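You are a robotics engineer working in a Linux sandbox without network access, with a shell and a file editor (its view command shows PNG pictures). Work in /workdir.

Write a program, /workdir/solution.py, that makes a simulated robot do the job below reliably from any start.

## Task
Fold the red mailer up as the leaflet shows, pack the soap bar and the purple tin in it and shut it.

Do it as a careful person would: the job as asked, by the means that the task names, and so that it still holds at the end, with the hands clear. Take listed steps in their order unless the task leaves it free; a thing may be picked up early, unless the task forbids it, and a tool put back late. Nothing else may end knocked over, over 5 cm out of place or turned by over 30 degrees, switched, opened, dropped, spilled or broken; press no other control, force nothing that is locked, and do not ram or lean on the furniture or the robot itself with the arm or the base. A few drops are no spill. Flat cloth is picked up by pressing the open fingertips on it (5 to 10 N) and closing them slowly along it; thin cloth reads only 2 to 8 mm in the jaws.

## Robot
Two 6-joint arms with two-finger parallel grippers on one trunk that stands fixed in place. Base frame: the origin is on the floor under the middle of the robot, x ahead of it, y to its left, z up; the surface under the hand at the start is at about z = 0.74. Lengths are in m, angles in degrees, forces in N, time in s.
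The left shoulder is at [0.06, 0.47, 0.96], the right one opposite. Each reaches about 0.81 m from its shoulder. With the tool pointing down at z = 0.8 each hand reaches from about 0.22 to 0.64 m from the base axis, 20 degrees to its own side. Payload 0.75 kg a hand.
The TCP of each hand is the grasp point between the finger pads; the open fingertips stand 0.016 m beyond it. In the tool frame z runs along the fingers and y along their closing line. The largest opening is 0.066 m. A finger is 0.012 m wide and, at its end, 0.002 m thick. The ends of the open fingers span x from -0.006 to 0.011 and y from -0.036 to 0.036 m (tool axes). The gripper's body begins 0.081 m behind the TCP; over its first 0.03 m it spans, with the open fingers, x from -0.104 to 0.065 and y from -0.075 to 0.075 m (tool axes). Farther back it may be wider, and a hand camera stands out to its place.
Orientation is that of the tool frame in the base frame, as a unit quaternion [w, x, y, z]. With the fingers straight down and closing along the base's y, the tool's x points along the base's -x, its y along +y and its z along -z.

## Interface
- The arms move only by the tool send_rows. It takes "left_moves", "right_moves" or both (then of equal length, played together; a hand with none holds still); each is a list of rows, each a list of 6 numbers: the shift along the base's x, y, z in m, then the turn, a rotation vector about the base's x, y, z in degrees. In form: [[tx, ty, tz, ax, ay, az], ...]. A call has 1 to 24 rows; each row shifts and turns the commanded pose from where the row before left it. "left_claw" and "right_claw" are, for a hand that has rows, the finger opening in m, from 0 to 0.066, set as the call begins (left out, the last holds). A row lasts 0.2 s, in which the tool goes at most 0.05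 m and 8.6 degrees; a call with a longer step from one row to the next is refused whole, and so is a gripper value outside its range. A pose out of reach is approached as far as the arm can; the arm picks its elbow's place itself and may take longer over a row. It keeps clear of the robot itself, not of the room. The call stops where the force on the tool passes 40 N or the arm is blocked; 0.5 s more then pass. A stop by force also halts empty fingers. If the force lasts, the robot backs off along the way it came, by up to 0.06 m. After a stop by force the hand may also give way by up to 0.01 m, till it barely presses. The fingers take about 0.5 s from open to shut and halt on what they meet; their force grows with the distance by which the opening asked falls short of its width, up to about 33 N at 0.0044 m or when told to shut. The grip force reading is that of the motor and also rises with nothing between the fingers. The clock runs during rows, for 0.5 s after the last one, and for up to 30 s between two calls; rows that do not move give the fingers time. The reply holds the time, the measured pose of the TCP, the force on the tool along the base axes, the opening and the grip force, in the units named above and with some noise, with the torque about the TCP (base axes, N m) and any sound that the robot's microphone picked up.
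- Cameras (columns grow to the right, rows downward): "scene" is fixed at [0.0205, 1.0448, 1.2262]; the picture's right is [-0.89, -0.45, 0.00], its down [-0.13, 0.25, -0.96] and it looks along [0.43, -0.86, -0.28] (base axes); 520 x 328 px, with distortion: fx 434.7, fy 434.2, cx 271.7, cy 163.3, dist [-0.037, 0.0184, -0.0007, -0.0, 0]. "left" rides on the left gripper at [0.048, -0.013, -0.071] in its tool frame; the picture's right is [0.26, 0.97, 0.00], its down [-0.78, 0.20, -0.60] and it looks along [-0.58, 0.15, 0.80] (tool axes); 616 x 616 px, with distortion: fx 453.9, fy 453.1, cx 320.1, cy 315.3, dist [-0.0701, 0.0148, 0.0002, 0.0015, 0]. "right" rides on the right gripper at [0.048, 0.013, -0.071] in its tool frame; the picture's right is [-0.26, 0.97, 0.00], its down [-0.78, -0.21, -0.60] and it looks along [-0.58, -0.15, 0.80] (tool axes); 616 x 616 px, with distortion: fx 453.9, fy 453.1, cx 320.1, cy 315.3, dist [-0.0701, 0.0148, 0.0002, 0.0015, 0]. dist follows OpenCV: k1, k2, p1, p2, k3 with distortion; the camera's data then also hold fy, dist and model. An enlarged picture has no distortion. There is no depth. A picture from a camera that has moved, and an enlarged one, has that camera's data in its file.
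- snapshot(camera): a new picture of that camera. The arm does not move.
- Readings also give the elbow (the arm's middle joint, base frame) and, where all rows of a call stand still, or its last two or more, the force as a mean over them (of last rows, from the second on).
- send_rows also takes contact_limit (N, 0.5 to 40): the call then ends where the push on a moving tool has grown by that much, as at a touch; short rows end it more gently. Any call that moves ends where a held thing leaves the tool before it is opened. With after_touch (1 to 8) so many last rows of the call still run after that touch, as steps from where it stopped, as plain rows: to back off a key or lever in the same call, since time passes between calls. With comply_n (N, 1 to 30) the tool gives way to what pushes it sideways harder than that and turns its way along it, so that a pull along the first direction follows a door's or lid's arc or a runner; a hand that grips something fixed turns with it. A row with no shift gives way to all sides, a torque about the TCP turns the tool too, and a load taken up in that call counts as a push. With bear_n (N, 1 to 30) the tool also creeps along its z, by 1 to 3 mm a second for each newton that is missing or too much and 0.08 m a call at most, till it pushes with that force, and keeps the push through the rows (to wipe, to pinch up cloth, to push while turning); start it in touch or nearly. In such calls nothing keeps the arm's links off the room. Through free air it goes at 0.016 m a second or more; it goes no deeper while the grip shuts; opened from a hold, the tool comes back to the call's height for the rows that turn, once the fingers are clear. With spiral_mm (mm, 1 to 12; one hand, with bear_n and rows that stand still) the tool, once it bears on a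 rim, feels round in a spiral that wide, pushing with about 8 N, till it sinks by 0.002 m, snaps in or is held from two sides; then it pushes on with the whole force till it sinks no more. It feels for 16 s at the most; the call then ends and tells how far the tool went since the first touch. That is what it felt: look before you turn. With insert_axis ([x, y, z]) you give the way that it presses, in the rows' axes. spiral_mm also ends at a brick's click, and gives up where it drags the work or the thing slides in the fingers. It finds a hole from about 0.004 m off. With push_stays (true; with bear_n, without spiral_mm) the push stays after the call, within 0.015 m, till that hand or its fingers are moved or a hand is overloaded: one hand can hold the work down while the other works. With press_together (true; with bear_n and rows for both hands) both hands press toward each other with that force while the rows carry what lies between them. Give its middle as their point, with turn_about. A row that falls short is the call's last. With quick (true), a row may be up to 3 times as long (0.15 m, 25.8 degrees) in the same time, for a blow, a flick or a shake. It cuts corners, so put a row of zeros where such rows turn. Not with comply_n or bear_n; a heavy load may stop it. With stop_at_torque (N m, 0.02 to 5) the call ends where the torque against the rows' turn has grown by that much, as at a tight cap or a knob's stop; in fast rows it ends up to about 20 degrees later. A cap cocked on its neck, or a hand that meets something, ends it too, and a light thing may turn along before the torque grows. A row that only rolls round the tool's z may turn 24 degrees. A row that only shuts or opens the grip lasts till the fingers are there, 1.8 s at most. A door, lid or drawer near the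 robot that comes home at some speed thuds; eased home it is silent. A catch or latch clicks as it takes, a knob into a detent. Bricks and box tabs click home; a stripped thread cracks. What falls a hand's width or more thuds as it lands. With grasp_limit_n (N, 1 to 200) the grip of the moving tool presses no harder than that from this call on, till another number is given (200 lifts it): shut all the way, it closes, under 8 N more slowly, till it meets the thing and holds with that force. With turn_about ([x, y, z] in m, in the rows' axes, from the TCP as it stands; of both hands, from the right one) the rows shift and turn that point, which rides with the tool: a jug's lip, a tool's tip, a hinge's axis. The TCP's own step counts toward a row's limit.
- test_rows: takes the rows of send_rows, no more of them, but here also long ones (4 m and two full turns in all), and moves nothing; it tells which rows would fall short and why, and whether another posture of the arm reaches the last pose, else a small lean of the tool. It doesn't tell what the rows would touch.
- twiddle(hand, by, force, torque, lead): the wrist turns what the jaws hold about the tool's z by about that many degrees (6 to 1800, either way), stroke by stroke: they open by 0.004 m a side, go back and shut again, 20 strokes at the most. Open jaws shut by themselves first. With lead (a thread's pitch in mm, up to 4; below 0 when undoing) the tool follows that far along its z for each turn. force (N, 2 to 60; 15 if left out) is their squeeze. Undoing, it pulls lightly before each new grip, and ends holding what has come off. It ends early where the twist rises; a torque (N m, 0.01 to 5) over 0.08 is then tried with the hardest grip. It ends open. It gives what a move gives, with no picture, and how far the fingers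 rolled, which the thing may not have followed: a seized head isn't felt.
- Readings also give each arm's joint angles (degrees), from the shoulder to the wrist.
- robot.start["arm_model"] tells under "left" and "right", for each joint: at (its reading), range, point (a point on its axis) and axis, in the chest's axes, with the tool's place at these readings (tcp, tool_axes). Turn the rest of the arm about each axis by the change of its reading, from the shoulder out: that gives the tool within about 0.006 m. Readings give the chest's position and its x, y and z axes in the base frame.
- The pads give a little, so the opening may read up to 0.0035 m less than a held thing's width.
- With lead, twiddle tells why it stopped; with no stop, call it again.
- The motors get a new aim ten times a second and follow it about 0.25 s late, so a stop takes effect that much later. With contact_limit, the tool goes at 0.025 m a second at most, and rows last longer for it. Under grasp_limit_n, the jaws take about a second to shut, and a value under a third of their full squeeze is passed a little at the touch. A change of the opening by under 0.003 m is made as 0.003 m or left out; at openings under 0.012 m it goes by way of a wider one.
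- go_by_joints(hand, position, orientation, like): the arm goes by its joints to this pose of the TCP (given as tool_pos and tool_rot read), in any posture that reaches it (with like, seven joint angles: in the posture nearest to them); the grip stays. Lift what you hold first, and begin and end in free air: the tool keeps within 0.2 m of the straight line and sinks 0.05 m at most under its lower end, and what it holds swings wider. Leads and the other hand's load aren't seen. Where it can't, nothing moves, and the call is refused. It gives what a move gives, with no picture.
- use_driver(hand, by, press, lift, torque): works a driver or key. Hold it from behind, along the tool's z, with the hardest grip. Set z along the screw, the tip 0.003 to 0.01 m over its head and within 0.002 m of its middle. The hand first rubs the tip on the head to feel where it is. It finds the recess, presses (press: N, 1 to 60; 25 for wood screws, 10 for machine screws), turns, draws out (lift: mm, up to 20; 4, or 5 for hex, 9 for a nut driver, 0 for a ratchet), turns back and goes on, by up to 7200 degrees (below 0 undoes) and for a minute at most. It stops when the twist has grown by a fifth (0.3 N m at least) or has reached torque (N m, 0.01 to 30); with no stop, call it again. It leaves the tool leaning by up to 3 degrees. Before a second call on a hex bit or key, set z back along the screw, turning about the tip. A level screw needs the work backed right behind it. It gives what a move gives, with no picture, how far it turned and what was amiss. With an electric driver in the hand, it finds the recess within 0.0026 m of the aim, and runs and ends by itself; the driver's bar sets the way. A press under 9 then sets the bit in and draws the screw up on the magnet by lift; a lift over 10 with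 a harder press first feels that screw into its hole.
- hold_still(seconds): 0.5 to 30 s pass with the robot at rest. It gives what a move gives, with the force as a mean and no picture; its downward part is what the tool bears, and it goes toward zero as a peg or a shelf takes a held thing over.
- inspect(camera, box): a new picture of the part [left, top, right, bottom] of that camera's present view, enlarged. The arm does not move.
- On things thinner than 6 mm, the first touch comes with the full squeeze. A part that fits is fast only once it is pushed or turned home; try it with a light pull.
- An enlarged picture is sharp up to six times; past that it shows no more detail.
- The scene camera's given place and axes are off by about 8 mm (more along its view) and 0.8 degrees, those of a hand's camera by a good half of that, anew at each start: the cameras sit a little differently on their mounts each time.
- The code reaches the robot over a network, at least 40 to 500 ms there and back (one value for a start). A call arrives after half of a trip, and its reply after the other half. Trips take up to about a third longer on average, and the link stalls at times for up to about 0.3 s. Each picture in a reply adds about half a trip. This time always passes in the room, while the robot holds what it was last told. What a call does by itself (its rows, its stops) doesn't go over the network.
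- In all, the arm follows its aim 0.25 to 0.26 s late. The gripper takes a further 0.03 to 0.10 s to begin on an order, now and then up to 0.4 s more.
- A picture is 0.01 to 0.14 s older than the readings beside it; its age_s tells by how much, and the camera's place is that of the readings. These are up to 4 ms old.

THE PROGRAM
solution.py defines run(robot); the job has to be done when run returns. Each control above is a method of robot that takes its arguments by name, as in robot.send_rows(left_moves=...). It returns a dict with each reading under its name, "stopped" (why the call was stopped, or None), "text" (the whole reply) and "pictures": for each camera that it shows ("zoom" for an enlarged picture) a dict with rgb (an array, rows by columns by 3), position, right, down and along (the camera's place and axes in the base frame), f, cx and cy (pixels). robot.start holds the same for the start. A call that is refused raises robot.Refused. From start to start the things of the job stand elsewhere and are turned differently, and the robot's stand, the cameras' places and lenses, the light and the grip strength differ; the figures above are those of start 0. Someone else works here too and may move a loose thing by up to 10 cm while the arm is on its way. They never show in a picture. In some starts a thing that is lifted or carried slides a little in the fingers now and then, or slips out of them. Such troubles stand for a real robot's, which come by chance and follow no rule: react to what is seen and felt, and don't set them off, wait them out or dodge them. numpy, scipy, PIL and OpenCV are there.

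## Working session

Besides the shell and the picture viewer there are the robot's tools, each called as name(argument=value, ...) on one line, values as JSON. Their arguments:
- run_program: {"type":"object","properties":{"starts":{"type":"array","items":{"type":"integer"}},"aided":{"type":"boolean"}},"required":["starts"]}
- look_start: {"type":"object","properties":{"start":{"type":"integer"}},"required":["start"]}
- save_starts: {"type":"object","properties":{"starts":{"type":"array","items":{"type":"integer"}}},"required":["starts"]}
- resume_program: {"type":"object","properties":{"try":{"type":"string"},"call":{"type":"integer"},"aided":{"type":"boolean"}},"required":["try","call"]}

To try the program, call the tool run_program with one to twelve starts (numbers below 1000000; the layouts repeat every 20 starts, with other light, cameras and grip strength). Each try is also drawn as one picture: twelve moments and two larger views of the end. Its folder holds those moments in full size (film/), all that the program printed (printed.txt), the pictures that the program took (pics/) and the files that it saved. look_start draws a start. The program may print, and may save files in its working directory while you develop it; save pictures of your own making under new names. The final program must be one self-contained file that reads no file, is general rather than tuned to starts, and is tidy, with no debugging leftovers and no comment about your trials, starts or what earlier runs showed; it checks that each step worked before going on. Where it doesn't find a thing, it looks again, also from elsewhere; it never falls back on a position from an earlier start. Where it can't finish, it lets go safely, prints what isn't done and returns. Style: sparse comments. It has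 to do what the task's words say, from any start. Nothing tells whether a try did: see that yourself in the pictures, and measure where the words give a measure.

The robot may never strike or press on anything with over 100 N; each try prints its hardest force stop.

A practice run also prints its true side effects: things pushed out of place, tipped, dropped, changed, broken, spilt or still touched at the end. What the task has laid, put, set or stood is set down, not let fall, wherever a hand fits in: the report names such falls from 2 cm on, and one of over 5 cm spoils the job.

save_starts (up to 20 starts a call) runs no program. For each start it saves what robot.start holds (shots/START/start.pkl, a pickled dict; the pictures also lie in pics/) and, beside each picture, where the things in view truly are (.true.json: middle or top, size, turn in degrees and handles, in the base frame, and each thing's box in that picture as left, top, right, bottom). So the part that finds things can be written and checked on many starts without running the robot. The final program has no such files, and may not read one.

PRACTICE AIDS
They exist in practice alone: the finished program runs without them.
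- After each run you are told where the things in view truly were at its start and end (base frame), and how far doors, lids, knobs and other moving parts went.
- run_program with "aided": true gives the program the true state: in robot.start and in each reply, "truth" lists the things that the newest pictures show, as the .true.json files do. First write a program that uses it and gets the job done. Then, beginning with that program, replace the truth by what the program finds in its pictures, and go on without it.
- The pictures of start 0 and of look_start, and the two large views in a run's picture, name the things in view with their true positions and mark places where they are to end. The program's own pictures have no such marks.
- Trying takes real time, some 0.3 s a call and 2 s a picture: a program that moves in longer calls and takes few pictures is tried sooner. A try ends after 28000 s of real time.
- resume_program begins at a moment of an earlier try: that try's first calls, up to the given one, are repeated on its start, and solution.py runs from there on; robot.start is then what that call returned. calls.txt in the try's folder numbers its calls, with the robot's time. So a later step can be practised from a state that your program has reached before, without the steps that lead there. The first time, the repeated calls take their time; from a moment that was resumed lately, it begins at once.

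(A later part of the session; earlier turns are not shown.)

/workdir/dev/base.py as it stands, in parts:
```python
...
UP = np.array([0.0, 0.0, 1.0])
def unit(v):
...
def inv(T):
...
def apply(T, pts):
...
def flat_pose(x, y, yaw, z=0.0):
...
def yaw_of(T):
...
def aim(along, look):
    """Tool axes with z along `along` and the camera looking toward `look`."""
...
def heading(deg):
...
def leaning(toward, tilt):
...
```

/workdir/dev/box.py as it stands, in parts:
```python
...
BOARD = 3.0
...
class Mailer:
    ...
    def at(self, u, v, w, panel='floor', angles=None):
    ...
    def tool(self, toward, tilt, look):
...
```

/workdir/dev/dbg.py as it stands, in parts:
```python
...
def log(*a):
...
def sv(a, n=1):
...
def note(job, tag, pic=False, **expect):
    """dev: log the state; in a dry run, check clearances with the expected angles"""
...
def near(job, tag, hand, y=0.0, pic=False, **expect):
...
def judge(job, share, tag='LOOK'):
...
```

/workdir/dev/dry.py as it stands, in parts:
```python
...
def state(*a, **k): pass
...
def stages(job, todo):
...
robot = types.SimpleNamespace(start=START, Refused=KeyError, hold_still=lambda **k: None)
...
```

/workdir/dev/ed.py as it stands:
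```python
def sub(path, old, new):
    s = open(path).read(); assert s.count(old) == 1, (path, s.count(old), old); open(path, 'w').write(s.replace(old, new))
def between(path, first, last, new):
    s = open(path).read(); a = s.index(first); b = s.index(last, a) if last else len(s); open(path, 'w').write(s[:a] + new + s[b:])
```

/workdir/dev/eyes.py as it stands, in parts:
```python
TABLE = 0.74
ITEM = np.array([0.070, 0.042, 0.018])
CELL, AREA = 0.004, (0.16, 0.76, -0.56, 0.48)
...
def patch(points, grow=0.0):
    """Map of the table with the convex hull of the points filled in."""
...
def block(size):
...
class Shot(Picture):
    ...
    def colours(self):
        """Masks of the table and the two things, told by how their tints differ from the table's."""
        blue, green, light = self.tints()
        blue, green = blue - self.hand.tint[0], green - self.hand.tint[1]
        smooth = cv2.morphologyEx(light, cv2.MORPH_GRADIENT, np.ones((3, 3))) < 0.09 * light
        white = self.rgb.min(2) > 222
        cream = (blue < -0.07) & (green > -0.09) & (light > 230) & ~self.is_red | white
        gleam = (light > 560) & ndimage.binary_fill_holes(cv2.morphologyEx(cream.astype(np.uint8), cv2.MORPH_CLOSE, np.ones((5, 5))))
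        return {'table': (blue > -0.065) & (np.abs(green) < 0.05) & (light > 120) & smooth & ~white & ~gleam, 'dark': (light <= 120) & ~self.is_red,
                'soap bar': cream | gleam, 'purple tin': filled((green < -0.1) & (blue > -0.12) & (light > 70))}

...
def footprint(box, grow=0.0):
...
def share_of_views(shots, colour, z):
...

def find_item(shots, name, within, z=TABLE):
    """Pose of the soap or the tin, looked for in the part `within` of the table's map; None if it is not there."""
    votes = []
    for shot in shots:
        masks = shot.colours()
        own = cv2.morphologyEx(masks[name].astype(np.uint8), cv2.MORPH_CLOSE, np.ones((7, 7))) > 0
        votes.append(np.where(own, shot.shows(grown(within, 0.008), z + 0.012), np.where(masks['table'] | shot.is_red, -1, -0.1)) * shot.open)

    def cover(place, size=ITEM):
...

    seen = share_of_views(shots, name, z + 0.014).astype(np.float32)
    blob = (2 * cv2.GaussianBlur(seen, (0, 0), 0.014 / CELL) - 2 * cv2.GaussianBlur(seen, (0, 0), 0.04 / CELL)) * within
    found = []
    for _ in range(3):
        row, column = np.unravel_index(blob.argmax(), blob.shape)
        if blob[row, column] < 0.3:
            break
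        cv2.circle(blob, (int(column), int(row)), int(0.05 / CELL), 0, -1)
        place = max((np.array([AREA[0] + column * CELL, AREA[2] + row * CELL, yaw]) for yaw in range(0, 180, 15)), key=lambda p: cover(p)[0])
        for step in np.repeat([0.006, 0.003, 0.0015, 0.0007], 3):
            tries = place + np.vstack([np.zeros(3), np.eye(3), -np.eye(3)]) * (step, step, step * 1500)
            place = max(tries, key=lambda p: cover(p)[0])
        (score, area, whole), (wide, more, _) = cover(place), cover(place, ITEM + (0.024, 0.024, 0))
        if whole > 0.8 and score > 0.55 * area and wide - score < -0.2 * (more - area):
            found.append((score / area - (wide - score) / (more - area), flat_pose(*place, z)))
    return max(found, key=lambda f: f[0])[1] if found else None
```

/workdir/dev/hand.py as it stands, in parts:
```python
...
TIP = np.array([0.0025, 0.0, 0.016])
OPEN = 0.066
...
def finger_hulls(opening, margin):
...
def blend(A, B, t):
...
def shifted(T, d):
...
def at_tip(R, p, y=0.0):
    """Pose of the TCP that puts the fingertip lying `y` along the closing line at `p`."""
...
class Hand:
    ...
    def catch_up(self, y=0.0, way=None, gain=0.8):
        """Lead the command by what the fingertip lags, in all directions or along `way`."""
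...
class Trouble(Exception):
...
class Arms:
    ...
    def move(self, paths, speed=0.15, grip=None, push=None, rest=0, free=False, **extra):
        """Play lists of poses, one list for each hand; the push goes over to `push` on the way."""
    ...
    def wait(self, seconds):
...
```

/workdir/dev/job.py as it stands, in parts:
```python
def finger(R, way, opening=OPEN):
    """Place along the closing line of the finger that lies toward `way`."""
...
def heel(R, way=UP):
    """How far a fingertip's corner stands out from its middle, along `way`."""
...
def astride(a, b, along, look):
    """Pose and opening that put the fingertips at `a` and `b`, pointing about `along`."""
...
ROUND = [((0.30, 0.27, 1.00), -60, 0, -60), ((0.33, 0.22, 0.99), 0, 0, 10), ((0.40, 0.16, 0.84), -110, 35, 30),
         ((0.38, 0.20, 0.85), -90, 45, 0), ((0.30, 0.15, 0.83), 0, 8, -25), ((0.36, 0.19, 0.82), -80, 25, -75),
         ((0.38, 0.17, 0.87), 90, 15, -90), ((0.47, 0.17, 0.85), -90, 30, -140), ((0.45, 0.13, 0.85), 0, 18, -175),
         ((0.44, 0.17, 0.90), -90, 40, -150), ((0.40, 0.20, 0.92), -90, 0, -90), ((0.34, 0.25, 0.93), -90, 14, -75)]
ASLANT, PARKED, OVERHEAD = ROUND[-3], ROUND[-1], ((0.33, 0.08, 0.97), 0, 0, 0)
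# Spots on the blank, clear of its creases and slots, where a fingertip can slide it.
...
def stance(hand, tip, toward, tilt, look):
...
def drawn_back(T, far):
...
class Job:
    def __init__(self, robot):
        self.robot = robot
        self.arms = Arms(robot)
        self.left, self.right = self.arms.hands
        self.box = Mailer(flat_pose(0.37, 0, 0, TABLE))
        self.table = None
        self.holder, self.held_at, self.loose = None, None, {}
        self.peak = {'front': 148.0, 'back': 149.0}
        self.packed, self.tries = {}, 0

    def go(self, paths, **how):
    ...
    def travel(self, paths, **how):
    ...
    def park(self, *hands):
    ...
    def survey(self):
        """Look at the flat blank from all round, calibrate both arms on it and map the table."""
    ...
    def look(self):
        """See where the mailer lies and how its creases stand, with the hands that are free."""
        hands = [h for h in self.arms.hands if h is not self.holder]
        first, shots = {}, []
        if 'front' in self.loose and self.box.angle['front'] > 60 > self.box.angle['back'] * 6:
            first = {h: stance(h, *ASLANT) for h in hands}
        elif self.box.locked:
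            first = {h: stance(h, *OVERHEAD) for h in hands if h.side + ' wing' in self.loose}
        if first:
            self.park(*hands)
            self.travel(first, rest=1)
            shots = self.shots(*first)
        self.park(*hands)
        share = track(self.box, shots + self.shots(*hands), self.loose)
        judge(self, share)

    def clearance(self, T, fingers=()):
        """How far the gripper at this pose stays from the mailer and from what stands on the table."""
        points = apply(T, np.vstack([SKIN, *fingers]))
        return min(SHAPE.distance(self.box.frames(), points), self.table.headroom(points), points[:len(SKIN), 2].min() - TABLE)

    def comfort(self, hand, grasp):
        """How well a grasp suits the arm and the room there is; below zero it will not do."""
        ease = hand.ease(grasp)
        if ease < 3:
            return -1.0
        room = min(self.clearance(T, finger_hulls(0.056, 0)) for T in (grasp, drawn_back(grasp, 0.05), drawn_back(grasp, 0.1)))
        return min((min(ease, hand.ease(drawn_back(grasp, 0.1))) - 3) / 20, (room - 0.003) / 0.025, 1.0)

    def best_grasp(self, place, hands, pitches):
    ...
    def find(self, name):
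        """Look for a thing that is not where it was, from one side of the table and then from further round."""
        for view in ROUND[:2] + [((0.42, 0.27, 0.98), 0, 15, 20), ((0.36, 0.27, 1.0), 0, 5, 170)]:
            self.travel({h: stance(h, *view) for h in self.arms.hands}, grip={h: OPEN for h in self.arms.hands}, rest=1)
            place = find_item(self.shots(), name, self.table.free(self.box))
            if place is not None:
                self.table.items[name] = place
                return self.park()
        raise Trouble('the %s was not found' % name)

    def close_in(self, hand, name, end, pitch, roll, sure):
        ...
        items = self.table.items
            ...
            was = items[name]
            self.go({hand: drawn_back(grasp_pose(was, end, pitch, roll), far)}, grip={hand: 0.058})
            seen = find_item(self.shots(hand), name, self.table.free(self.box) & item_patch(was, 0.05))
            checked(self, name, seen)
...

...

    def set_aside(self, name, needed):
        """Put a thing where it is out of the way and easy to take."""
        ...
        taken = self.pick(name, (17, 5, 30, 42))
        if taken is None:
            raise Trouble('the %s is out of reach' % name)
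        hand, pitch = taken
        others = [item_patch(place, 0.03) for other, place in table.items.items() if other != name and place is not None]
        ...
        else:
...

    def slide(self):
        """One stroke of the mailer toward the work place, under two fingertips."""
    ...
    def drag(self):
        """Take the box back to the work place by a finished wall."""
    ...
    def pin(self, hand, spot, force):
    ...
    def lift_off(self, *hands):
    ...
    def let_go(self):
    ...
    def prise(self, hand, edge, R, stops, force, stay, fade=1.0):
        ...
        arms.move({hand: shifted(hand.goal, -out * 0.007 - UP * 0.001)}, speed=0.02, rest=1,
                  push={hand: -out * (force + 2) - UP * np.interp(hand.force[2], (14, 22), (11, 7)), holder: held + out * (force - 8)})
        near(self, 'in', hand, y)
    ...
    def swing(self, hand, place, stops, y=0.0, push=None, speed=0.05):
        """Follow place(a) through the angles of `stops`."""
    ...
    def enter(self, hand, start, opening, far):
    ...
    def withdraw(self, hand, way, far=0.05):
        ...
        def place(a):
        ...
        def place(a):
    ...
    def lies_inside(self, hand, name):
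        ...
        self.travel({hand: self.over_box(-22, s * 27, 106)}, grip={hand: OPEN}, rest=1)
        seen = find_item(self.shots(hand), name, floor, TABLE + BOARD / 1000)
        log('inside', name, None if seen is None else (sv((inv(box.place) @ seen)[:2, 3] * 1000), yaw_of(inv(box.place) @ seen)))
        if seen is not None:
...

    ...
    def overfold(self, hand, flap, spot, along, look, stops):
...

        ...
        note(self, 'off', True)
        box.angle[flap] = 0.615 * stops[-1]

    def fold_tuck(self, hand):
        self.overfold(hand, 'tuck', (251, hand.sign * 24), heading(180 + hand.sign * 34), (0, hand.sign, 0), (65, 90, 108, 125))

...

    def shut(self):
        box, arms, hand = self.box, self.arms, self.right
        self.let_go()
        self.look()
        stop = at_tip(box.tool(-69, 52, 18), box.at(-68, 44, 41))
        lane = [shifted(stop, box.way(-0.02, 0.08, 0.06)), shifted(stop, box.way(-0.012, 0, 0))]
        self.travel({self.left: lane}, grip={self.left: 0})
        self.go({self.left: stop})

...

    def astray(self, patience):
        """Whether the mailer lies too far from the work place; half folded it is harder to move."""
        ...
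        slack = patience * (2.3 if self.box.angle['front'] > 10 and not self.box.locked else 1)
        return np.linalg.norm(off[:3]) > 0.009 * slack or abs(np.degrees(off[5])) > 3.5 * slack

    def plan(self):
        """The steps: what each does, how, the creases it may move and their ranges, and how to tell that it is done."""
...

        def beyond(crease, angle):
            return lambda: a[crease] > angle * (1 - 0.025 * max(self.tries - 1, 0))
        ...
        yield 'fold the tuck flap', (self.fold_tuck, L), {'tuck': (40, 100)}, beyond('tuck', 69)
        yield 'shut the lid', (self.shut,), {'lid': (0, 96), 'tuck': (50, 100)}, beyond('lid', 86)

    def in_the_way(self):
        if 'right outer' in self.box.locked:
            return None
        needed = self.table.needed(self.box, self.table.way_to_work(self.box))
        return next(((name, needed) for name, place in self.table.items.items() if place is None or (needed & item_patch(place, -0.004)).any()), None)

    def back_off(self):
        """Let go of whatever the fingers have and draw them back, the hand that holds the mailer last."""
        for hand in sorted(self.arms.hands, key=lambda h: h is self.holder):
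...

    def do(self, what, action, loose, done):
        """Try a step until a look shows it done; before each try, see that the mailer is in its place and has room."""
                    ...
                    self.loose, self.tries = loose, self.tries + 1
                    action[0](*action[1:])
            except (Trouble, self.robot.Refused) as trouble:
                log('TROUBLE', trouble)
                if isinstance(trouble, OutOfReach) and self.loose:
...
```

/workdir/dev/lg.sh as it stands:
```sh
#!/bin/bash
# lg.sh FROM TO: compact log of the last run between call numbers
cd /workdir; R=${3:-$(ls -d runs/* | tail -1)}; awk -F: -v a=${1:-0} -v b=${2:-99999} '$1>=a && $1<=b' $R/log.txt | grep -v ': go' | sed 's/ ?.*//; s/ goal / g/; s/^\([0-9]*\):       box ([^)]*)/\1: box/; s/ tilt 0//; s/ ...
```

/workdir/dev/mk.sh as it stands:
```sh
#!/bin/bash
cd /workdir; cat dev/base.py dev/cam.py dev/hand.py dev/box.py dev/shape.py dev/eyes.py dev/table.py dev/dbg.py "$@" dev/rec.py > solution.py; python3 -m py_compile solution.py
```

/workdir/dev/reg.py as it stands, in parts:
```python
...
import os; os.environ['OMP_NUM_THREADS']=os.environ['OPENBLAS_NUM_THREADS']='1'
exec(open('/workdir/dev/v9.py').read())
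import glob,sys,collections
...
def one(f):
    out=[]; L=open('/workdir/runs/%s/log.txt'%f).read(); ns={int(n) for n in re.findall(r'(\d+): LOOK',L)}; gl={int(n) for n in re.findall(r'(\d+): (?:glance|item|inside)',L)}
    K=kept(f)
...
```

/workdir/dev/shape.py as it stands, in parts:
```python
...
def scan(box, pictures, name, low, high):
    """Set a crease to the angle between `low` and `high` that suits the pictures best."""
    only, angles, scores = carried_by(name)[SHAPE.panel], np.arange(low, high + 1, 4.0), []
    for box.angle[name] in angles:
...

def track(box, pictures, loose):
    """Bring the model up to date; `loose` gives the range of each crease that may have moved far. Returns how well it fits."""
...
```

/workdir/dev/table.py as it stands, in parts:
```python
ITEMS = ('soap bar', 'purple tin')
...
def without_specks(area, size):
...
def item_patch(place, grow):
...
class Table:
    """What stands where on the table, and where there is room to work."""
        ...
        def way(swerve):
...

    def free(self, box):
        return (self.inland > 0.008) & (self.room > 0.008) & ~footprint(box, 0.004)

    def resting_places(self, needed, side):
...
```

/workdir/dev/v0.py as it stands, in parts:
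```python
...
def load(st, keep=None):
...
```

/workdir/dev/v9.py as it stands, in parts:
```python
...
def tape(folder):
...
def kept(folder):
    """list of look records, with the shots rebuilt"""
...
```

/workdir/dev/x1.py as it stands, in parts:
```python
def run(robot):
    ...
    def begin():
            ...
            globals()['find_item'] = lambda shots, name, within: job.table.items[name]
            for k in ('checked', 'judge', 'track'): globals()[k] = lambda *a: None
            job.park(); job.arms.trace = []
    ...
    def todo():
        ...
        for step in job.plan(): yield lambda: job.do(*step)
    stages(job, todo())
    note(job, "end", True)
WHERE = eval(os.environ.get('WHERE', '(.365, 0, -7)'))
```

View /tmp/a.png

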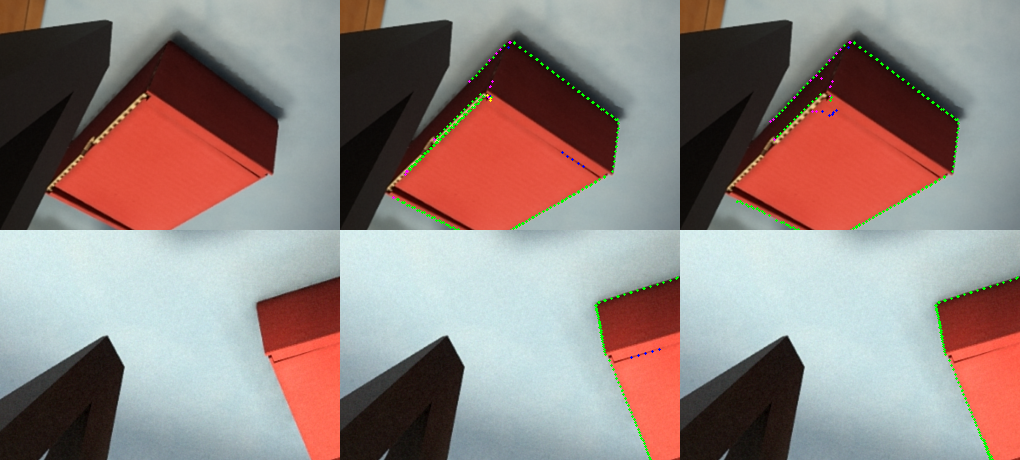

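```bash
cd /workdir; cat > /tmp/a.py <<'E'
exec(open('/workdir/dev/v9.py').read())
src=open('/workdir/dev/eyes.py').read(); src=src[src.index('def find_item'):].replace("        if whole > 0.8","        print('  cand',place.round(3),'blob %.2f whole %.2f sc %.2f ring %.2f'%(bl,whole,score/area,(wide-score)/(more-area)))\n        if whole > 0.8").replace("        cv2.circle(blob","        bl=blob[row,column]; cv2.circle(blob"); exec(src)
f='056_start35'; K=kept(f)
ck=pickle.load(open('/workdir/runs/%s/ck581.pkl'%f,'rb')); T=Table.__new__(Table); T.__dict__.update(ck[3]['table']); box=Mailer(None); box.__dict__.update(ck[2])
ims=[]
for r in K:
    if 587<r['n']<597:
        sh=[s() for s in r['shots']]; print(r['n'], find_item(sh,'purple tin',T.free(box)) is not None); ims.append(sh[1].rgb)
cv2.imwrite('/tmp/a.png',cv2.resize(np.hstack(ims),None,fx=.5,fy=.5)[...,::-1])
E
python3 /tmp/a.py
```

```text
  cand [  0.7  -0.3 122.2] blob 1.15 whole 1.07 sc 0.24 ring -0.55
  cand [  0.7  -0.3 120. ] blob 0.44 whole 1.07 sc 0.03 ring -0.81
592 False
  cand [ 0.7 -0.3 30. ] blob 1.23 whole 1.04 sc 0.84 ring -0.89
595 True
```

View /tmp/a.png

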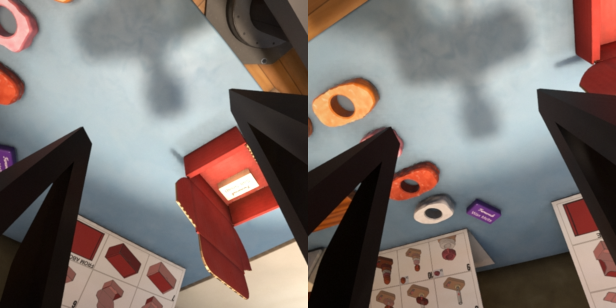

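```bash
cd /workdir; cp dev/job.py /tmp/job056.py; cat > /tmp/e.py <<'E'
exec(open('/workdir/dev/ed.py').read())
J='/workdir/dev/job.py'; S='/workdir/dev/shape.py'
sub(S, "np.arange(low, high + 1, 4.0), []", "np.r_[np.arange(low, high + 1, 4.0), np.clip(box.angle[name], low, high)], []")
sub(J, "ASLANT, PARKED, OVERHEAD = ROUND[-3], ROUND[-1], (", "BEHIND, ASLANT, PARKED, OVERHEAD = ROUND[-5], ROUND[-3], ROUND[-1], (")
sub(J, "        elif self.box.locked:\n            first =", "        elif self.box.angle['lid'] > 30:\n            first = {h: stance(h, *BEHIND) for h in hands}\n        elif self.box.locked:\n            first =")
sub(J, "(14, 22), (11, 7)", "(13, 21), (11, 5)")
sub(J, "(65, 90, 108, 125))", "(65, 90, 106, 121))")
sub(J, "box.angle[flap] = 0.615 * stops[-1]", "box.angle[flap] = 0.5 * stops[-1] + 17")
sub(J, """        return np.linalg.norm(off[:3]) > 0.009 * slack or abs(np.degrees(off[5])) > 3.5 * slack""",
 """        return self.box.angle['lid'] < 30 and (np.linalg.norm(off[:3]) > 0.009 * slack or abs(np.degrees(off[5])) > 3.5 * slack)""")
# shut
between(J, "    def shut(self):", "    def astray(", '''    def on_lid(self, a, tuck=None, opening=OPEN):
        """Pose and opening with one finger behind the lid and the other before it, or on the tuck flap."""
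        box = self.box
        behind = box.at(np.interp(a, (0, 50), (195, 186)), 8, -1, 'lid', {'lid': a})
        ahead = behind + box.way(-opening, 0, 0) if tuck is None else box.at(241, 8, -1, 'tuck', {'lid': a, 'tuck': tuck})
        return astride(behind, ahead, box.way(*leaning(90, 19)), box.way(0, 1, 0))

    def tuck_in(self, hand):
        """Push the lid over with one finger while the other steers the tuck flap behind the front wall."""
        box, arms, now = self.box, self.arms, min(self.box.angle['lid'], 60)
        start = self.on_lid(now - 8)[0]
        self.travel({hand: shifted(start, UP * 0.04)}, grip={hand: OPEN})
        self.go({hand: start})
        note(self, 'behind', True)
        y = finger(start[:3, :3], box.way(1, 0, 0))
        self.expect = {'lid': 1}
        self.swing(hand, lambda a: self.on_lid(a)[0], [now - 8] + [a for a in (15, 32, 42) if a > now], y)
        goal, opening = self.on_lid(max(now, 46), 45)
        hand.trim = np.zeros(3)
        for width in np.linspace(OPEN, opening, 3):
            arms.move({hand: shifted(goal, -goal[:3, 1] * np.sign(y) * (width - opening) / 2)}, grip={hand: width}, speed=0.06)
        near(self, 'astride', hand, 0, True, lid=46)
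        for a, tuck in ((47, 70), (48, 90), (50, 108), (62, 108), (73, 106)):
            goal, opening = self.on_lid(max(now, a), tuck)
            arms.move({hand: goal}, grip={hand: opening}, push={hand: -UP * max(a - 50, 0) / 12}, speed=0.04, rest=1)
            hand.catch_up(gain=0.6)
            near(self, 'guide %d' % a, hand, 0, True, lid=a, tuck=max(tuck, 74))
        y *= opening / OPEN
        tips = {t: apply(self.on_lid(73 + 7 * t, None, opening)[0], TIP + (0, y, 0)) for t in np.arange(1, 6) / 5}
        arms.move({hand: [at_tip(blend(goal, start, t)[:3, :3], p, y) for t, p in tips.items()]}, speed=0.06)
        near(self, 'upright', hand, y, True, lid=81)

    def shut(self):
        """Shut the lid against the left fingers, and keep it pressed down until its crease has given."""
        box, arms, hand = self.box, self.arms, self.right
        self.let_go()
        self.look()
        stop = at_tip(box.tool(-69, 52, 18), box.at(-68, 44, 41))
        lane = [shifted(stop, box.way(-0.02, 0.08, 0.06)), shifted(stop, box.way(-0.012, 0, 0))]
        self.travel({self.left: lane}, grip={self.left: 0})
        self.go({self.left: stop})
        if box.angle['lid'] < 70:
            self.tuck_in(hand)
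        else:
            self.enter(hand, self.on_lid(box.angle['lid'] - 8, None, 0.036)[0], 0.036, 0.05)
        box.angle.update({'lid': 91, 'tuck': 88})
        for a, force in ((87, 6), (92, 12)):
            arms.move({hand: self.on_lid(a, None, hand.opening)[0]}, push={hand: -UP * force}, speed=0.03, rest=1)
            near(self, 'shut', hand, 0, True, lid=a, tuck=90)
        arms.wait(15)
        state(self)
        self.withdraw(hand, UP * 0.03)
        note(self, 'off', True)
        self.park(hand)
        self.travel({self.left: lane[::-1]})
        arms.wait(8)
        note(self, 'later', True)

''')
sub(J, "beyond('lid', 86)", "beyond('lid', 85)")
# nudging
sub(J, "    def comfort(self, hand, grasp):", "    def comfort(self, hand, grasp, opening=0.056):")
sub(J, "finger_hulls(0.056, 0)", "finger_hulls(opening, 0)")
sub(J, "    def set_aside(", '''    def draw_near(self, name):
        """Slide a thing that no grasp fits toward open table, under a fingertip."""
        table, place = self.table, self.table.items[name]
        hand = self.left if place[1, 3] > 0 else self.right
        taken = np.any([~table.free(self.box)] + [item_patch(p, 0.01) for other, p in table.items.items() if other != name and p is not None], 0)

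        def cost(d):
            swept = item_patch(shifted(place, d / 3), 0) | item_patch(shifted(place, d), 0.015)
            return (swept & taken).sum() * 0.002 + np.linalg.norm((place[:3, 3] + d)[:2] - (0.54, hand.sign * 0.23))
        stroke = min((heading(a) * far for a in range(0, 360, 30) for far in (0.035, 0.06)), key=cost)
        tools = [aim(leaning(toward, tilt), heading(look)) for toward in (-90, -45, 0, 45, 90) for tilt in (12, 32) for look in (-90, 0, 90, 180)]
        spots = [at_tip(R, place[:3, 3] + UP * (ITEM[2] + heel(R))) for R in tools]
        ease = [min(self.comfort(hand, spot, 0), self.comfort(hand, shifted(spot, stroke), 0)) for spot in spots]
        log('draw', name, sv(stroke, 3), max(ease), np.argmax(ease))
        if max(ease) < -0.5:
            raise Trouble('the %s is out of reach' % name)
        spot = spots[np.argmax(ease)]
        self.park()
        self.travel({hand: drawn_back(spot, 0.1)}, grip={hand: 0})
        table.items[name] = None
        self.pin(hand, spot, 7)
        note(self, 'on it')
        self.arms.move({hand: shifted(hand.goal, stroke)}, push={hand: hand.push + 3 * unit(stroke)}, speed=0.04, rest=1)
        note(self, 'drawn')
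        self.lift_off(hand)

    def set_aside(''')
sub(J, """        if taken is None:
            raise Trouble('the %s is out of reach' % name)
        hand, pitch = taken""", """        if taken is None:
            return self.draw_near(name)
        hand, pitch = taken""")
sub(J, """    def in_the_way(self):
        if 'right outer' in self.box.locked:
            return None
""", """    def in_the_way(self):
        if 'right outer' in self.box.locked:
            return None
        for name, place in self.table.items.items():
            if place is None:
                self.let_go()
                self.find(name)
""")
sub(J, "if place is None or (needed & item_patch", "if (needed & item_patch")
sub(J, "                    action[0](*action[1:])\n", "                    action[0](*action[1:])\n                    self.doubt()\n") if 0 else None
sub(J, """            self.look()
        if not done():
            raise Trouble('could not ' + what)""", """            self.look()
            if self.loose and self.tries == 2 and not done() and not self.packed:
                self.table.items = dict.fromkeys(ITEMS)
        if not done():
            raise Trouble('could not ' + what)""")
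E
python3 /tmp/e.py; cat > dev/main.py <<'E'


def run(robot):
    job = Job(robot)
    steps = list(job.plan())
    try:
        job.survey()
        while steps:
            job.do(*steps[0])
            steps.pop(0)
    except (Trouble, robot.Refused) as trouble:
        print('Stopped: %s. Not done: %s.' % (trouble, ', '.join(step[0] for step in steps)))
    job.finish()
E
grep -n 'lambda: ' dev/job.py | cut -c1-170; sed -n '/def pack/,/def clamp/p' dev/job.py
```

```text
296:        self.carry(hand, name, [shifted(hand.goal, UP * 0.017), drawn_back(down, 0.038)], lambda: down)
772:        self.carry(hand, name, [shifted(hand.goal, UP * 0.018)] + lane, lambda: self.over_box(5, v, w + BOARD + 7))
928:            return lambda: a[crease] > angle * (1 - 0.025 * max(self.tries - 1, 0))
939:        yield 'stand the back wall', (self.stand_back,), {'back': (60, 96), 'right wing': (-20, 36)}, lambda: a['back'] > 81 and a['right wing'] < 12
944:            yield 'lock the %s wall' % hand.side, (self.roll_side, hand), {outer: (42, 94)}, lambda: outer in self.box.locked
946:            yield 'pack the ' + name, (self.pack, name), {}, lambda: name in self.packed
    def pack(self, name):
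        box, items = self.box, self.table.items
        self.let_go()
        for thing in ITEMS:
            if items[thing] is None and (thing == name or self.tries > 1):
                self.park()
                self.lies_inside(self.left, thing)
        if name in self.packed:
            return
        taken = self.pick(name, (17,))
        if taken is None:
            return self.set_aside(name, self.table.needed(box, [box.place]))
        hand, s = taken[0], taken[0].sign
        v, w = self.free_slot(s)
        lane = [self.over_box(*p) for p in ((-5, s * 265, 44), (-12, s * 165, 46), (-14, s * 128, 80), (-11, v, 80))]
        self.carry(hand, name, [shifted(hand.goal, UP * 0.018)] + lane, lambda: self.over_box(5, v, w + BOARD + 7))
        items[name] = None
        if not self.lies_inside(hand, name):
            self.packed[name] = flat_pose(0.005, v / 1000, 0)

    def clamp(self, hand):
```

```bash
cd /workdir; cat > /tmp/e.py <<'E'
exec(open('/workdir/dev/ed.py').read())
J='/workdir/dev/job.py'
sub(J, "lambda: outer in self.box.locked", "among(self.box.locked, outer)")
sub(J, "lambda: name in self.packed", "among(self.packed, name)")
sub(J, "        def beyond(crease, angle):", "        def among(done, name):\n            return lambda: name in done\n\n        def beyond(crease, angle):")
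sub(J, """        share = track(self.box, shots + self.shots(*hands), self.loose)
        judge(self, share)
""", """        share = track(self.box, shots + self.shots(*hands), self.loose)
        judge(self, share)
        if share < 0.45:
            self.let_go()
            shots = []
            for view in (PARKED, ROUND[0], ROUND[1], PARKED):
                self.travel({h: stance(h, *view) for h in self.arms.hands}, grip={h: OPEN for h in self.arms.hands}, rest=1)
                shots += self.shots()
            share = track(self.box, shots[2:], self.loose)
            judge(self, share)
        if share < 0.3:
            raise Trouble('the mailer cannot be made out')
""")
between(J, "    def do(self", None, '''    def attempt(self, action, *arguments):
        """Run an action; where it goes wrong, get the hands clear and return the trouble."""
        try:
            action(*arguments)
        except (Trouble, self.robot.Refused) as trouble:
            log('TROUBLE', trouble)
            self.back_off()
            return trouble

    def advance(self, action, loose):
        """Make room if need be, else bring the mailer to the work place if need be, else try the step."""
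        self.loose, blocked = {}, self.in_the_way()
        if blocked:
            self.set_aside(*blocked)
        elif self.astray(max(self.patience - 0.5, min(self.patience, 1))):
            self.patience += 0.25
            self.drag() if self.box.locked else self.slide()
        else:
            log('STEP', self.stage, self.tries or '')
            self.loose, self.tries = loose, self.tries + 1
            action[0](*action[1:])

    def do(self, what, action, loose, done):
        """Go on with a step until a look shows it done."""
        self.stage = what
        self.tries, self.patience = 0, 1.0
        self.left.strength = self.right.strength = 1.0
        for _ in range(24):
            if done() or self.tries == 7:
                break
            if self.tries == 2 and self.loose and not self.packed:
                self.table.items = dict.fromkeys(ITEMS)
            if isinstance(self.attempt(self.advance, action, loose), OutOfReach) and self.loose:
                self.patience = 0.3
            if self.attempt(self.look):
                self.look()
        if not done():
            raise Trouble('could not ' + what)

    def finish(self):
        self.attempt(self.let_go)
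        self.attempt(self.park)
''')
sub(J, "self.packed, self.tries = {}, 0", "self.packed, self.tries, self.patience = {}, 0, 1.0")
sub('/workdir/dev/x1.py', "    stages(job, todo())\n", "    try: stages(job, todo())\n    finally: job.finish()\n")
E
python3 /tmp/e.py; grep -n 'box.locked |=' dev/job.py; TB=0 python3 dev/dry.py dev/job.py dev/x1.py 25 2>&1 | cut -c1-130 | tail -32; W=150 dev/lg.sh 80 90 runs/056_start16 | tail -5;  W=150 dev/lg.sh 53 61 runs/056_start18 | tail -4
```

```text
736:                box.locked |= set(home)
Traceback (most recent call last):
  File "/workdir/dev/dry.py", line 74, in <module>
    run(robot)
    ~~~^^^^^^^
  File "<string>", line 18, in run
  File "/workdir/dev/dry.py", line 19, in stages
    if STAGE <= UPTO: f()
                      ~^^
  File "<string>", line 17, in <lambda>
  File "<string>", line 1025, in do
  File "<string>", line 994, in attempt
  File "<string>", line 141, in look
TypeError: '<' not supported between instances of 'NoneType' and 'float'
82: aside purple tin (0.608 -0.282 0.740) 59.99999999999999
83: glance 0.70 (0.337 -0.014) 15.1 err (-0 -0) -0.0 
87: carried | r (183 -339 39) e(-1 -2 -4) F(6 1 -1) w0.0 
88: glance 0.72 (0.337 -0.014) 15.1 err (-0 0) -0.0 
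88: TROUBLE the purple tin slipped out of the fingers
56: glance 0.87 (0.413 0.045) -124.7 err (-1 -1) 0.0 
59: carried | l (-283 4 39) e(1 -1 -4) F(6 -2 -1) w0.0 box (-1 -1) 0.0 
60: glance 0.85 (0.413 0.045) -124.7 err (-1 -1) 0.1 
60: TROUBLE the soap bar slipped out of the fingers
```

```bash
cd /workdir; cat > /tmp/e.py <<'E'
exec(open('/workdir/dev/ed.py').read())
J='/workdir/dev/job.py'; T='/workdir/dev/table.py'
sub('/workdir/dev/x1.py', "globals()[k] = lambda *a: None", "globals()[k] = lambda *a: 1")
sub(T, """    def free(self, box):
        return (self.inland > 0.008) & (self.room > 0.008) & ~footprint(box, 0.004)
""", """    def free(self):
        return (self.inland > 0.008) & (self.room > 0.004)
""")
sub(J, "find_item(self.shots(), name, self.table.free(self.box))", "find_item(self.shots(), name, self.table.free())")
sub(J, "self.table.free(self.box) & item_patch", "self.table.free() & item_patch")
sub(J, "[~table.free(self.box)]", "[~table.free(), footprint(self.box, 0.01)]")
sub(J, """        seen = find_item(self.shots(hand), name, floor, TABLE + BOARD / 1000)
""", """        shots = self.shots(hand)
        seen = find_item(shots, name, floor, TABLE + BOARD / 1000)
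        rows, columns = np.nonzero(without_specks(share_of_views(shots, name, TABLE + 0.025) > 0.5, 3) & floor)
        if seen is None and len(rows) > 40:
            (x, y), size, yaw = cv2.minAreaRect(np.float32(np.c_[columns, rows] * CELL + (AREA[0], AREA[2])))
            seen = flat_pose(x, y, yaw + 90 * (size[1] > size[0]), TABLE)
""")
E
python3 /tmp/e.py; TB=0 python3 dev/dry.py dev/job.py dev/x1.py 25 2>&1 | cut -c1-130 | tail -18; cat > /tmp/a.py <<'E'
exec(open('/workdir/dev/v9.py').read())
for f in ('056_start35','056_start20','056_start6'):
    K={r['n']:r for r in kept(f)}
    for l in open('/workdir/runs/%s/log.txt'%f):
        m=re.match(r'(\d+): inside (soap bar|purple tin)',l)
        if not m or int(m.group(1))>650: continue
        r=K[int(m.group(1))]; shots=[r['shots'][0]()]; floor=patch(apply(r['place'], block(np.array([0.1, 0.15, 0]))))
        for name in ITEMS:
            rows, columns = np.nonzero(without_specks(share_of_views(shots, name, TABLE + 0.025) > 0.5, 3) & floor)
            s=''
            if len(rows):
                (x, y), size, yaw = cv2.minAreaRect(np.float32(np.c_[columns, rows] * CELL + (AREA[0], AREA[2]))); P=inv(r['place'])@flat_pose(x, y, yaw + 90 * (size[1] > size[0]), TABLE); s='%s %.0f'%(sv(P[:2,3]*1000,0),yaw_of(P))
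            print(name[0],len(rows),s,end=' | ')
    print()
E
python3 /tmp/a.py
cat > /tmp/a.py <<'E'
exec(open('/workdir/dev/v9.py').read())
exec(open('/workdir/dev/job.py').read())
def log(*a): print(*a)
f='056_start35'; ck=pickle.load(open('/workdir/runs/%s/ck581.pkl'%f,'rb'))
import types
job=Job(types.SimpleNamespace(start=tape(f)[0][1])); job.table=Table.__new__(Table); job.table.__dict__.update(ck[3]['table']); job.box.__dict__.update(ck[2])
class X(Exception): pass
def no(*a): raise X
job.park=no
for p in ((.664,-.338,30),(.68,.2,90),(.40,-.13,0),(.42,.125,0),(.3,-.35,0),(.5,0,90),(.26,.3,20),(.66,.38,100)):
    job.table.items['purple tin']=flat_pose(*p,.74); t=time.time()
    print(p, job.best_grasp(job.table.items['purple tin'],job.arms.hands,(17,5,30,42)) is not None)
    try: job.draw_near('purple tin')
    except (X,Trouble) as e: print(e,'%.1fs'%(time.time()-t))
E
python3 /tmp/a.py | grep -v ^grasp | paste - - -
```

```text
off        r[rFe-2 rO-5 rT-3 rI-5] r body 12 cam-rW@0.2; r plat 20 block-p@0.2 | q [36, 33, 63, 34, 74, 115]
-- 26 shut the lid 
behind     r[rFe-2 rO-5 rT-3 rI-5] l[F-0 lFe+5] r body 12 cam-rW@0.0; r plat 20 block-p@0.0 | q [50, 40, 63, 12, 62, -37]
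at 15      l[F-0 lFe+5] r[lid+1]  | q [53, 36, 70, 11, 58, -35]
at 32      l[F-0 lFe+5] r[lid-0] l body 22 rail-tuck@1.0 | q [55, 35, 75, 11, 54, -33]
at 42      l[F-0 lFe+5] r[lid-1 tuck+4] l body 25 rail-tuck@1.0 | q [56, 34, 77, 11, 52, -32]
astride    l[F-0 lFe+5] r[lid-3 tuck+5] l body 25 rail-tuck@0.1 | q [47, 44, 62, 34, 73, -41]
guide 47   l[F-0 lFe+5] r[lid-2 tuck+1] l body 26 rail-tuck@0.3 | q [52, 39, 70, 22, 62, -38]
guide 48   l[F-0 lFe+5] r[lid-2 tuck-1] l body 29 rail-tuck@0.5 | q [55, 35, 76, 12, 52, -33]
guide 50   l[F-0 lFe+5] r[lid-2 tuck-2]  | q [59, 33, 82, -1, 43, -25]
guide 62   l[F-0 lFe+5] r[lid-1 tuck-1]  | q [65, 32, 90, -24, 33, -5]
guide 73   l[F-0 lFe+5] r[lid-1 tuck-1] hands 15 rail-block@1.0 | q [69, 34, 96, -52, 29, 21]
upright    l[F-0 lFe+5] r[lid-1 tuck+2] hands 20 rail-block@0.2 | q [58, 37, 82, 11, 45, -32]
shut       l[F-0 lFe+5] r[lid-2]  | q [58, 38, 82, 12, 44, -32]
shut       l[F-0 lFe+5] r[F+3 lid-2]  | q [58, 38, 82, 12, 43, -33]
off        l[F-0 lFe+5]  | q [57, 29, 83, 10, 52, -31]
later      l[F-0 lFe+5]  | q [41, 12, 141, 123, 33, -63]
end         | q [31, -1, 115, 14, 60, -50] [31, -1, 115, 14, 60, -50]
s 173 (2 28) 180 | p 0  | s 171 (2 28) -180 | p 0  | s 172 (2 28) -180 | p 0  | s 173 (2 28) -180 | p 0  | s 172 (2 28) -180 | p 0  | s 172 (2 28) -180 | p 0  | 
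s 177 (3 27) -179 | p 0  | s 229 (6 -0) 98 | p 158 (5 -31) -180 | 
s 174 (7 27) 180 | p 0  | s 225 (7 1) 99 | p 159 (4 -28) 179 | 
(0.664, -0.338, 30) False	draw purple tin (-0.052 0.030 0.000) 0.4004193411792805 15	 3.1s
(0.68, 0.2, 90) False	draw purple tin (-0.060 0.000 0.000) -0.150806390568614 20	 1.5s
(0.4, -0.13, 0) True	draw purple tin (0.030 -0.052 0.000) 0.2827911756626301 38	 4.5s
(0.42, 0.125, 0) True	draw purple tin (0.030 0.052 0.000) 0.3761943724216933 4	 3.4s
(0.3, -0.35, 0) True	draw purple tin (0.030 0.052 0.000) 0.7366713333129883 13	 4.2s
(0.5, 0, 90) True	draw purple tin (-0.000 -0.060 0.000) 0.324783985476795 37	 3.0s
(0.26, 0.3, 20) True	draw purple tin (0.052 -0.030 0.000) 1.0 29	 3.3s
(0.66, 0.38, 100) True	draw purple tin (-0.000 -0.060 0.000) 0.8194616346947861 12	 2.8s
```

```bash
cd /workdir; dev/mk.sh dev/job.py dev/x1.py
mkdir -p bak; cp -r dev bak/dev057
```

```text
(no output)
```

run_program(starts=[24,49,37,35,25,27,30,32,33,42,48,38], aided=true)

```text
start 24: the program ran to its end; ended at 1290 s after 714 calls; force stops 0; side effects: none; picture: runs/057_start24/film.png
truly, at the start (base frame, m): red mailer middle [0.371, -0.06, 0.741], turned -70.0 degrees; soap bar middle [0.618, 0.249, 0.749], turned 118.0 degrees; red mailer inside top [0.375, -0.059, 0.743], turned -70.0 degrees; purple tin middle [0.638, -0.231, 0.749], turned 177.0 degrees; red mailer left inner wall middle [0.31, 0.106, 0.741], turned to 0.0 degrees (shut 90.0, open 0.0); red mailer left back ear middle [0.409, 0.07, 0.741], turned to 0.0 degrees (shut 90.0, open 0.0); red mailer left wall top middle [0.32, 0.078, 0.741], turned to 0.0 degrees (shut 90.0, open 0.0); red mailer left outer wall middle [0.331, 0.049, 0.741], turned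 to -0.0 degrees (shut 90.0, open 0.0); red mailer left lid wing middle [0.49, 0.087, 0.741], turned to 0.0 degrees (shut 90.0, open 0.0); frosted glass tube middle [0.32, -0.64, 0.799], turned -90.0 degrees; red mailer left front ear middle [0.258, 0.014, 0.741], turned to -0.0 degrees (shut 90.0, open 0.0); red mailer back wall middle [0.448, -0.032, 0.741], turned to -0.0 degrees (shut 90.0, open 0.0); bulb block middle [0.32, -0.71, 0.751], turned -90.0 degrees; red mailer lid middle [0.523, -0.004, 0.741], turned to -0.0 degrees (shut 90.0, open 0.0); red switch middle [0.485, -0.735, 0.773], turned to -12.0 degrees (shut -12.0, open 12.0); red mailer tuck flap middle [0.594, 0.022, 0.741], turned to -0.0 degrees (shut 90.0, open 0.0)
truly, at the end (base frame, m): red mailer middle [0.366, -0.012, 0.741], turned -101.0 degrees; red mailer right wall top middle [0.35, -0.096, 0.797], turned to 81.0 degrees (shut 90.0, open 0.0); red mailer right outer wall middle [0.35, -0.099, 0.769], turned to 89.6 degrees (shut 90.0, open 0.0); red mailer left wall top middle [0.382, 0.072, 0.797], turned to 81.4 degrees (shut 90.0, open 0.0); red mailer right inner wall middle [0.351, -0.092, 0.771], turned to 98.2 degrees (shut 90.0, open 0.0); red mailer right lid wing middle [0.353, -0.087, 0.774], turned to 92.0 degrees (shut 90.0, open 0.0); red mailer left outer wall middle [0.382, 0.075, 0.769], turned to 89.6 degrees (shut 90.0, open 0.0); red mailer left inner wall middle [0.381, 0.068, 0.771], turned to 97.8 degrees (shut 90.0, open 0.0); red mailer left lid wing middle [0.381, 0.063, 0.774], turned to 92.6 degrees (shut 90.0, open 0.0); orange salt slab middle [0.33, -0.434, 0.753], turned -94.0 degrees; pink salt slab middle [0.42, -0.436, 0.753], turned -94.0 degrees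; red mailer lid middle [0.367, -0.012, 0.794], turned to 91.4 degrees (shut 90.0, open 0.0); red mailer back wall middle [0.419, -0.022, 0.769], turned to 91.1 degrees (shut 90.0, open 0.0); red mailer tuck flap middle [0.316, -0.002, 0.768], turned to 88.1 degrees (shut 90.0, open 0.0); red mailer front wall middle [0.313, -0.002, 0.769], turned to 89.4 degrees (shut 90.0, open 0.0); red salt slab middle [0.515, -0.436, 0.753], turned -86.0 degrees
truly, parts that move: red mailer left inner wall turns from 90 (shut) to 0 (open) degrees: 0 at the start, 0 to 109.4 on the way, 97.8 at the end; red mailer left back ear turns from 90 (shut) to 0 (open) degrees: 0 at the start, -30.8 to 152.3 on the way, 89.5 at the end; red mailer left wall top turns from 90 (shut) to 0 (open) degrees: 0 at the start, -0.1 to 97.9 on the way, 81.4 at the end; red mailer left outer wall turns from 90 (shut) to 0 (open) degrees: -0 at the start, -0.1 to 90.7 on the way, 89.6 at the end; red mailer left lid wing turns from 90 (shut) to 0 (open) degrees: 0 at the start, -0.6 to 155.3 on the way, 92.6 at the end; red mailer left front ear turns from 90 (shut) to 0 (open) degrees: -0 at the start, -26.4 to 163.9 on the way, 89.5 at the end; red mailer back wall turns from 90 (shut) to 0 (open) degrees: -0 at the start, -0 to 148.9 on the way, 91.1 at the end; red mailer lid turns from 90 (shut) to 0 (open) degrees: -0 at the start, -4.5 to 91.5 on the way, 91.4 at the end

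start 49: the program ran to its end; ended at 1856 s after 897 calls; force stops 1, the hardest at 43 N; side effects: none; picture: runs/057_start49/film.png
truly, at the start (base frame, m): red mailer middle [0.305, -0.104, 0.741], turned -104.0 degrees; soap bar middle [0.49, 0.1, 0.749], turned 6.0 degrees; red mailer inside top [0.309, -0.105, 0.743], turned -104.0 degrees; purple tin middle [0.442, -0.364, 0.749], turned -94.0 degrees; red mailer right back ear middle [0.357, -0.229, 0.741], turned to 0.0 degrees (shut 90.0, open 0.0); red mailer right lid wing middle [0.439, -0.237, 0.741], turned to 0.0 degrees (shut 90.0, open 0.0); red mailer right wall top middle [0.27, -0.247, 0.741], turned to 0.0 degrees (shut 90.0, open 0.0); red mailer right outer wall middle [0.277, -0.217, 0.741], turned to -0.0 degrees (shut 90.0, open 0.0); red mailer right inner wall middle [0.263, -0.276, 0.741], turned to 0.0 degrees (shut 90.0, open 0.0); red mailer back wall middle [0.384, -0.124, 0.741], turned to -0.0 degrees (shut 90.0, open 0.0); red mailer lid middle [0.462, -0.143, 0.741], turned to -0.0 degrees (shut 90.0, open 0.0); red mailer left front ear middle [0.253, 0.02, 0.741], turned to -0.0 degrees (shut 90.0, open 0.0); red mailer left outer wall middle [0.333, 0.008, 0.741], turned to -0.0 degrees (shut 90.0, open 0.0); red mailer right front ear middle [0.201, -0.19, 0.741], turned to -0.0 degrees (shut 90.0, open 0.0); red mailer left wall top middle [0.34, 0.038, 0.741], turned to 0.0 degrees (shut 90.0, open 0.0); red mailer left inner wall middle [0.347, 0.068, 0.741], turned to 0.0 degrees (shut 90.0, open 0.0)
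truly, at the end (base frame, m): red mailer middle [0.332, -0.019, 0.741], turned -101.0 degrees; red mailer right wall top middle [0.316, -0.102, 0.797], turned to 81.1 degrees (shut 90.0, open 0.0); red mailer right outer wall middle [0.315, -0.105, 0.769], turned to 89.6 degrees (shut 90.0, open 0.0); red mailer right inner wall middle [0.317, -0.098, 0.771], turned to 98.1 degrees (shut 90.0, open 0.0); red mailer right lid wing middle [0.318, -0.093, 0.774], turned to 93.4 degrees (shut 90.0, open 0.0); red mailer left wall top middle [0.349, 0.065, 0.797], turned to 79.8 degrees (shut 90.0, open 0.0); red mailer left outer wall middle [0.349, 0.068, 0.769], turned to 89.6 degrees (shut 90.0, open 0.0); red mailer left inner wall middle [0.348, 0.061, 0.771], turned to 99.3 degrees (shut 90.0, open 0.0); red mailer left lid wing middle [0.348, 0.056, 0.774], turned to 93.5 degrees (shut 90.0, open 0.0); red mailer lid middle [0.333, -0.019, 0.794], turned to 91.5 degrees (shut 90.0, open 0.0); red mailer back wall middle [0.385, -0.029, 0.769], turned to 91.1 degrees (shut 90.0, open 0.0); red mailer tuck flap middle [0.282, -0.009, 0.768], turned to 88.1 degrees (shut 90.0, open 0.0); red mailer front wall middle [0.279, -0.008, 0.769], turned to 89.4 degrees (shut 90.0, open 0.0); pink salt slab middle [0.37, -0.536, 0.753], turned -94.0 degrees; orange salt slab middle [0.28, -0.534, 0.753], turned -94.0 degrees; red salt slab middle [0.465, -0.536, 0.753], turned -86.0 degrees
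truly, parts that move: red mailer right back ear turns from 90 (shut) to 0 (open) degrees: 0 at the start, -31.9 to 154.7 on the way, 89.5 at the end; red mailer right lid wing turns from 90 (shut) to 0 (open) degrees: 0 at the start, -22.8 to 156.6 on the way, 93.4 at the end; red mailer right wall top turns from 90 (shut) to 0 (open) degrees: 0 at the start, -0.2 to 98.3 on the way, 81.1 at the end; red mailer right outer wall turns from 90 (shut) to 0 (open) degrees: -0 at the start, -0 to 90.8 on the way, 89.6 at the end; red mailer right inner wall turns from 90 (shut) to 0 (open) degrees: 0 at the start, 0 to 109.7 on the way, 98.1 at the end; red mailer back wall turns from 90 (shut) to 0 (open) degrees: -0 at the start, -0 to 149.1 on the way, 91.1 at the end; red mailer lid turns from 90 (shut) to 0 (open) degrees: -0 at the start, -4.9 to 91.5 on the way, 91.5 at the end; red mailer left front ear turns from 90 (shut) to 0 (open) degrees: -0 at the start, -26.4 to 161.6 on the way, 89.5 at the end

start 37: the program ran to its end; ended at 1180 s after 732 calls; force stops 0; side effects: none; picture: runs/057_start37/film.png
truly, at the start (base frame, m): red mailer middle [0.328, -0.151, 0.741], turned -86.0 degrees; soap bar middle [0.391, 0.175, 0.749], turned 20.0 degrees; red mailer inside top [0.332, -0.151, 0.743], turned -86.0 degrees; purple tin middle [0.538, -0.287, 0.749], turned -130.0 degrees; red mailer right inner wall middle [0.341, -0.328, 0.741], turned to 0.0 degrees (shut 90.0, open 0.0); red mailer right wall top middle [0.339, -0.297, 0.741], turned to 0.0 degrees (shut 90.0, open 0.0); red mailer right back ear middle [0.416, -0.254, 0.741], turned to 0.0 degrees (shut 90.0, open 0.0); red mailer right outer wall middle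 [0.336, -0.267, 0.741], turned to -0.0 degrees (shut 90.0, open 0.0); red mailer right lid wing middle [0.497, -0.236, 0.741], turned to 0.0 degrees (shut 90.0, open 0.0); red mailer right front ear middle [0.256, -0.265, 0.741], turned to -0.0 degrees (shut 90.0, open 0.0); red mailer back wall middle [0.41, -0.145, 0.741], turned to -0.0 degrees (shut 90.0, open 0.0); pink salt slab middle [0.37, -0.536, 0.753], turned -94.0 degrees; red mailer left inner wall middle [0.316, 0.026, 0.741], turned to 0.0 degrees (shut 90.0, open 0.0); red mailer left wall top middle [0.318, -0.004, 0.741], turned to 0.0 degrees (shut 90.0, open 0.0); red salt slab middle [0.465, -0.536, 0.753], turned -86.0 degrees; red mailer left outer wall middle [0.32, -0.035, 0.741], turned to -0.0 degrees (shut 90.0, open 0.0)
truly, at the end (base frame, m): red mailer middle [0.369, -0.004, 0.741], turned -97.0 degrees; soap bar middle [0.527, 0.127, 0.749], turned -60.0 degrees; red mailer inside top [0.373, -0.004, 0.743], turned -97.0 degrees; purple tin middle [0.571, -0.32, 0.749], turned -150.0 degrees; red mailer right lid wing middle [0.414, -0.107, 0.85], turned to 0.2 degrees (shut 90.0, open 0.0); red mailer left lid wing middle [0.436, 0.086, 0.85], turned to 0.1 degrees (shut 90.0, open 0.0); red mailer right wall top middle [0.359, -0.088, 0.797], turned to 81.6 degrees (shut 90.0, open 0.0); red mailer left wall top middle [0.379, 0.081, 0.797], turned to 80.8 degrees (shut 90.0, open 0.0); red mailer right outer wall middle [0.359, -0.092, 0.769], turned to 89.5 degrees (shut 90.0, open 0.0); red mailer right inner wall middle [0.36, -0.085, 0.77], turned to 97.6 degrees (shut 90.0, open 0.0); red mailer right back ear middle [0.39, -0.092, 0.768], turned to 89.5 degrees (shut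 90.0, open 0.0); red mailer left front ear middle [0.349, 0.084, 0.768], turned to 89.5 degrees (shut 90.0, open 0.0); red mailer left outer wall middle [0.38, 0.084, 0.769], turned to 89.6 degrees (shut 90.0, open 0.0); red mailer left inner wall middle [0.379, 0.077, 0.771], turned to 98.4 degrees (shut 90.0, open 0.0); red mailer tuck flap middle [0.427, -0.01, 0.925], turned to 0.0 degrees (shut 90.0, open 0.0); red mailer left back ear middle [0.41, 0.077, 0.768], turned to 89.5 degrees (shut 90.0, open 0.0)
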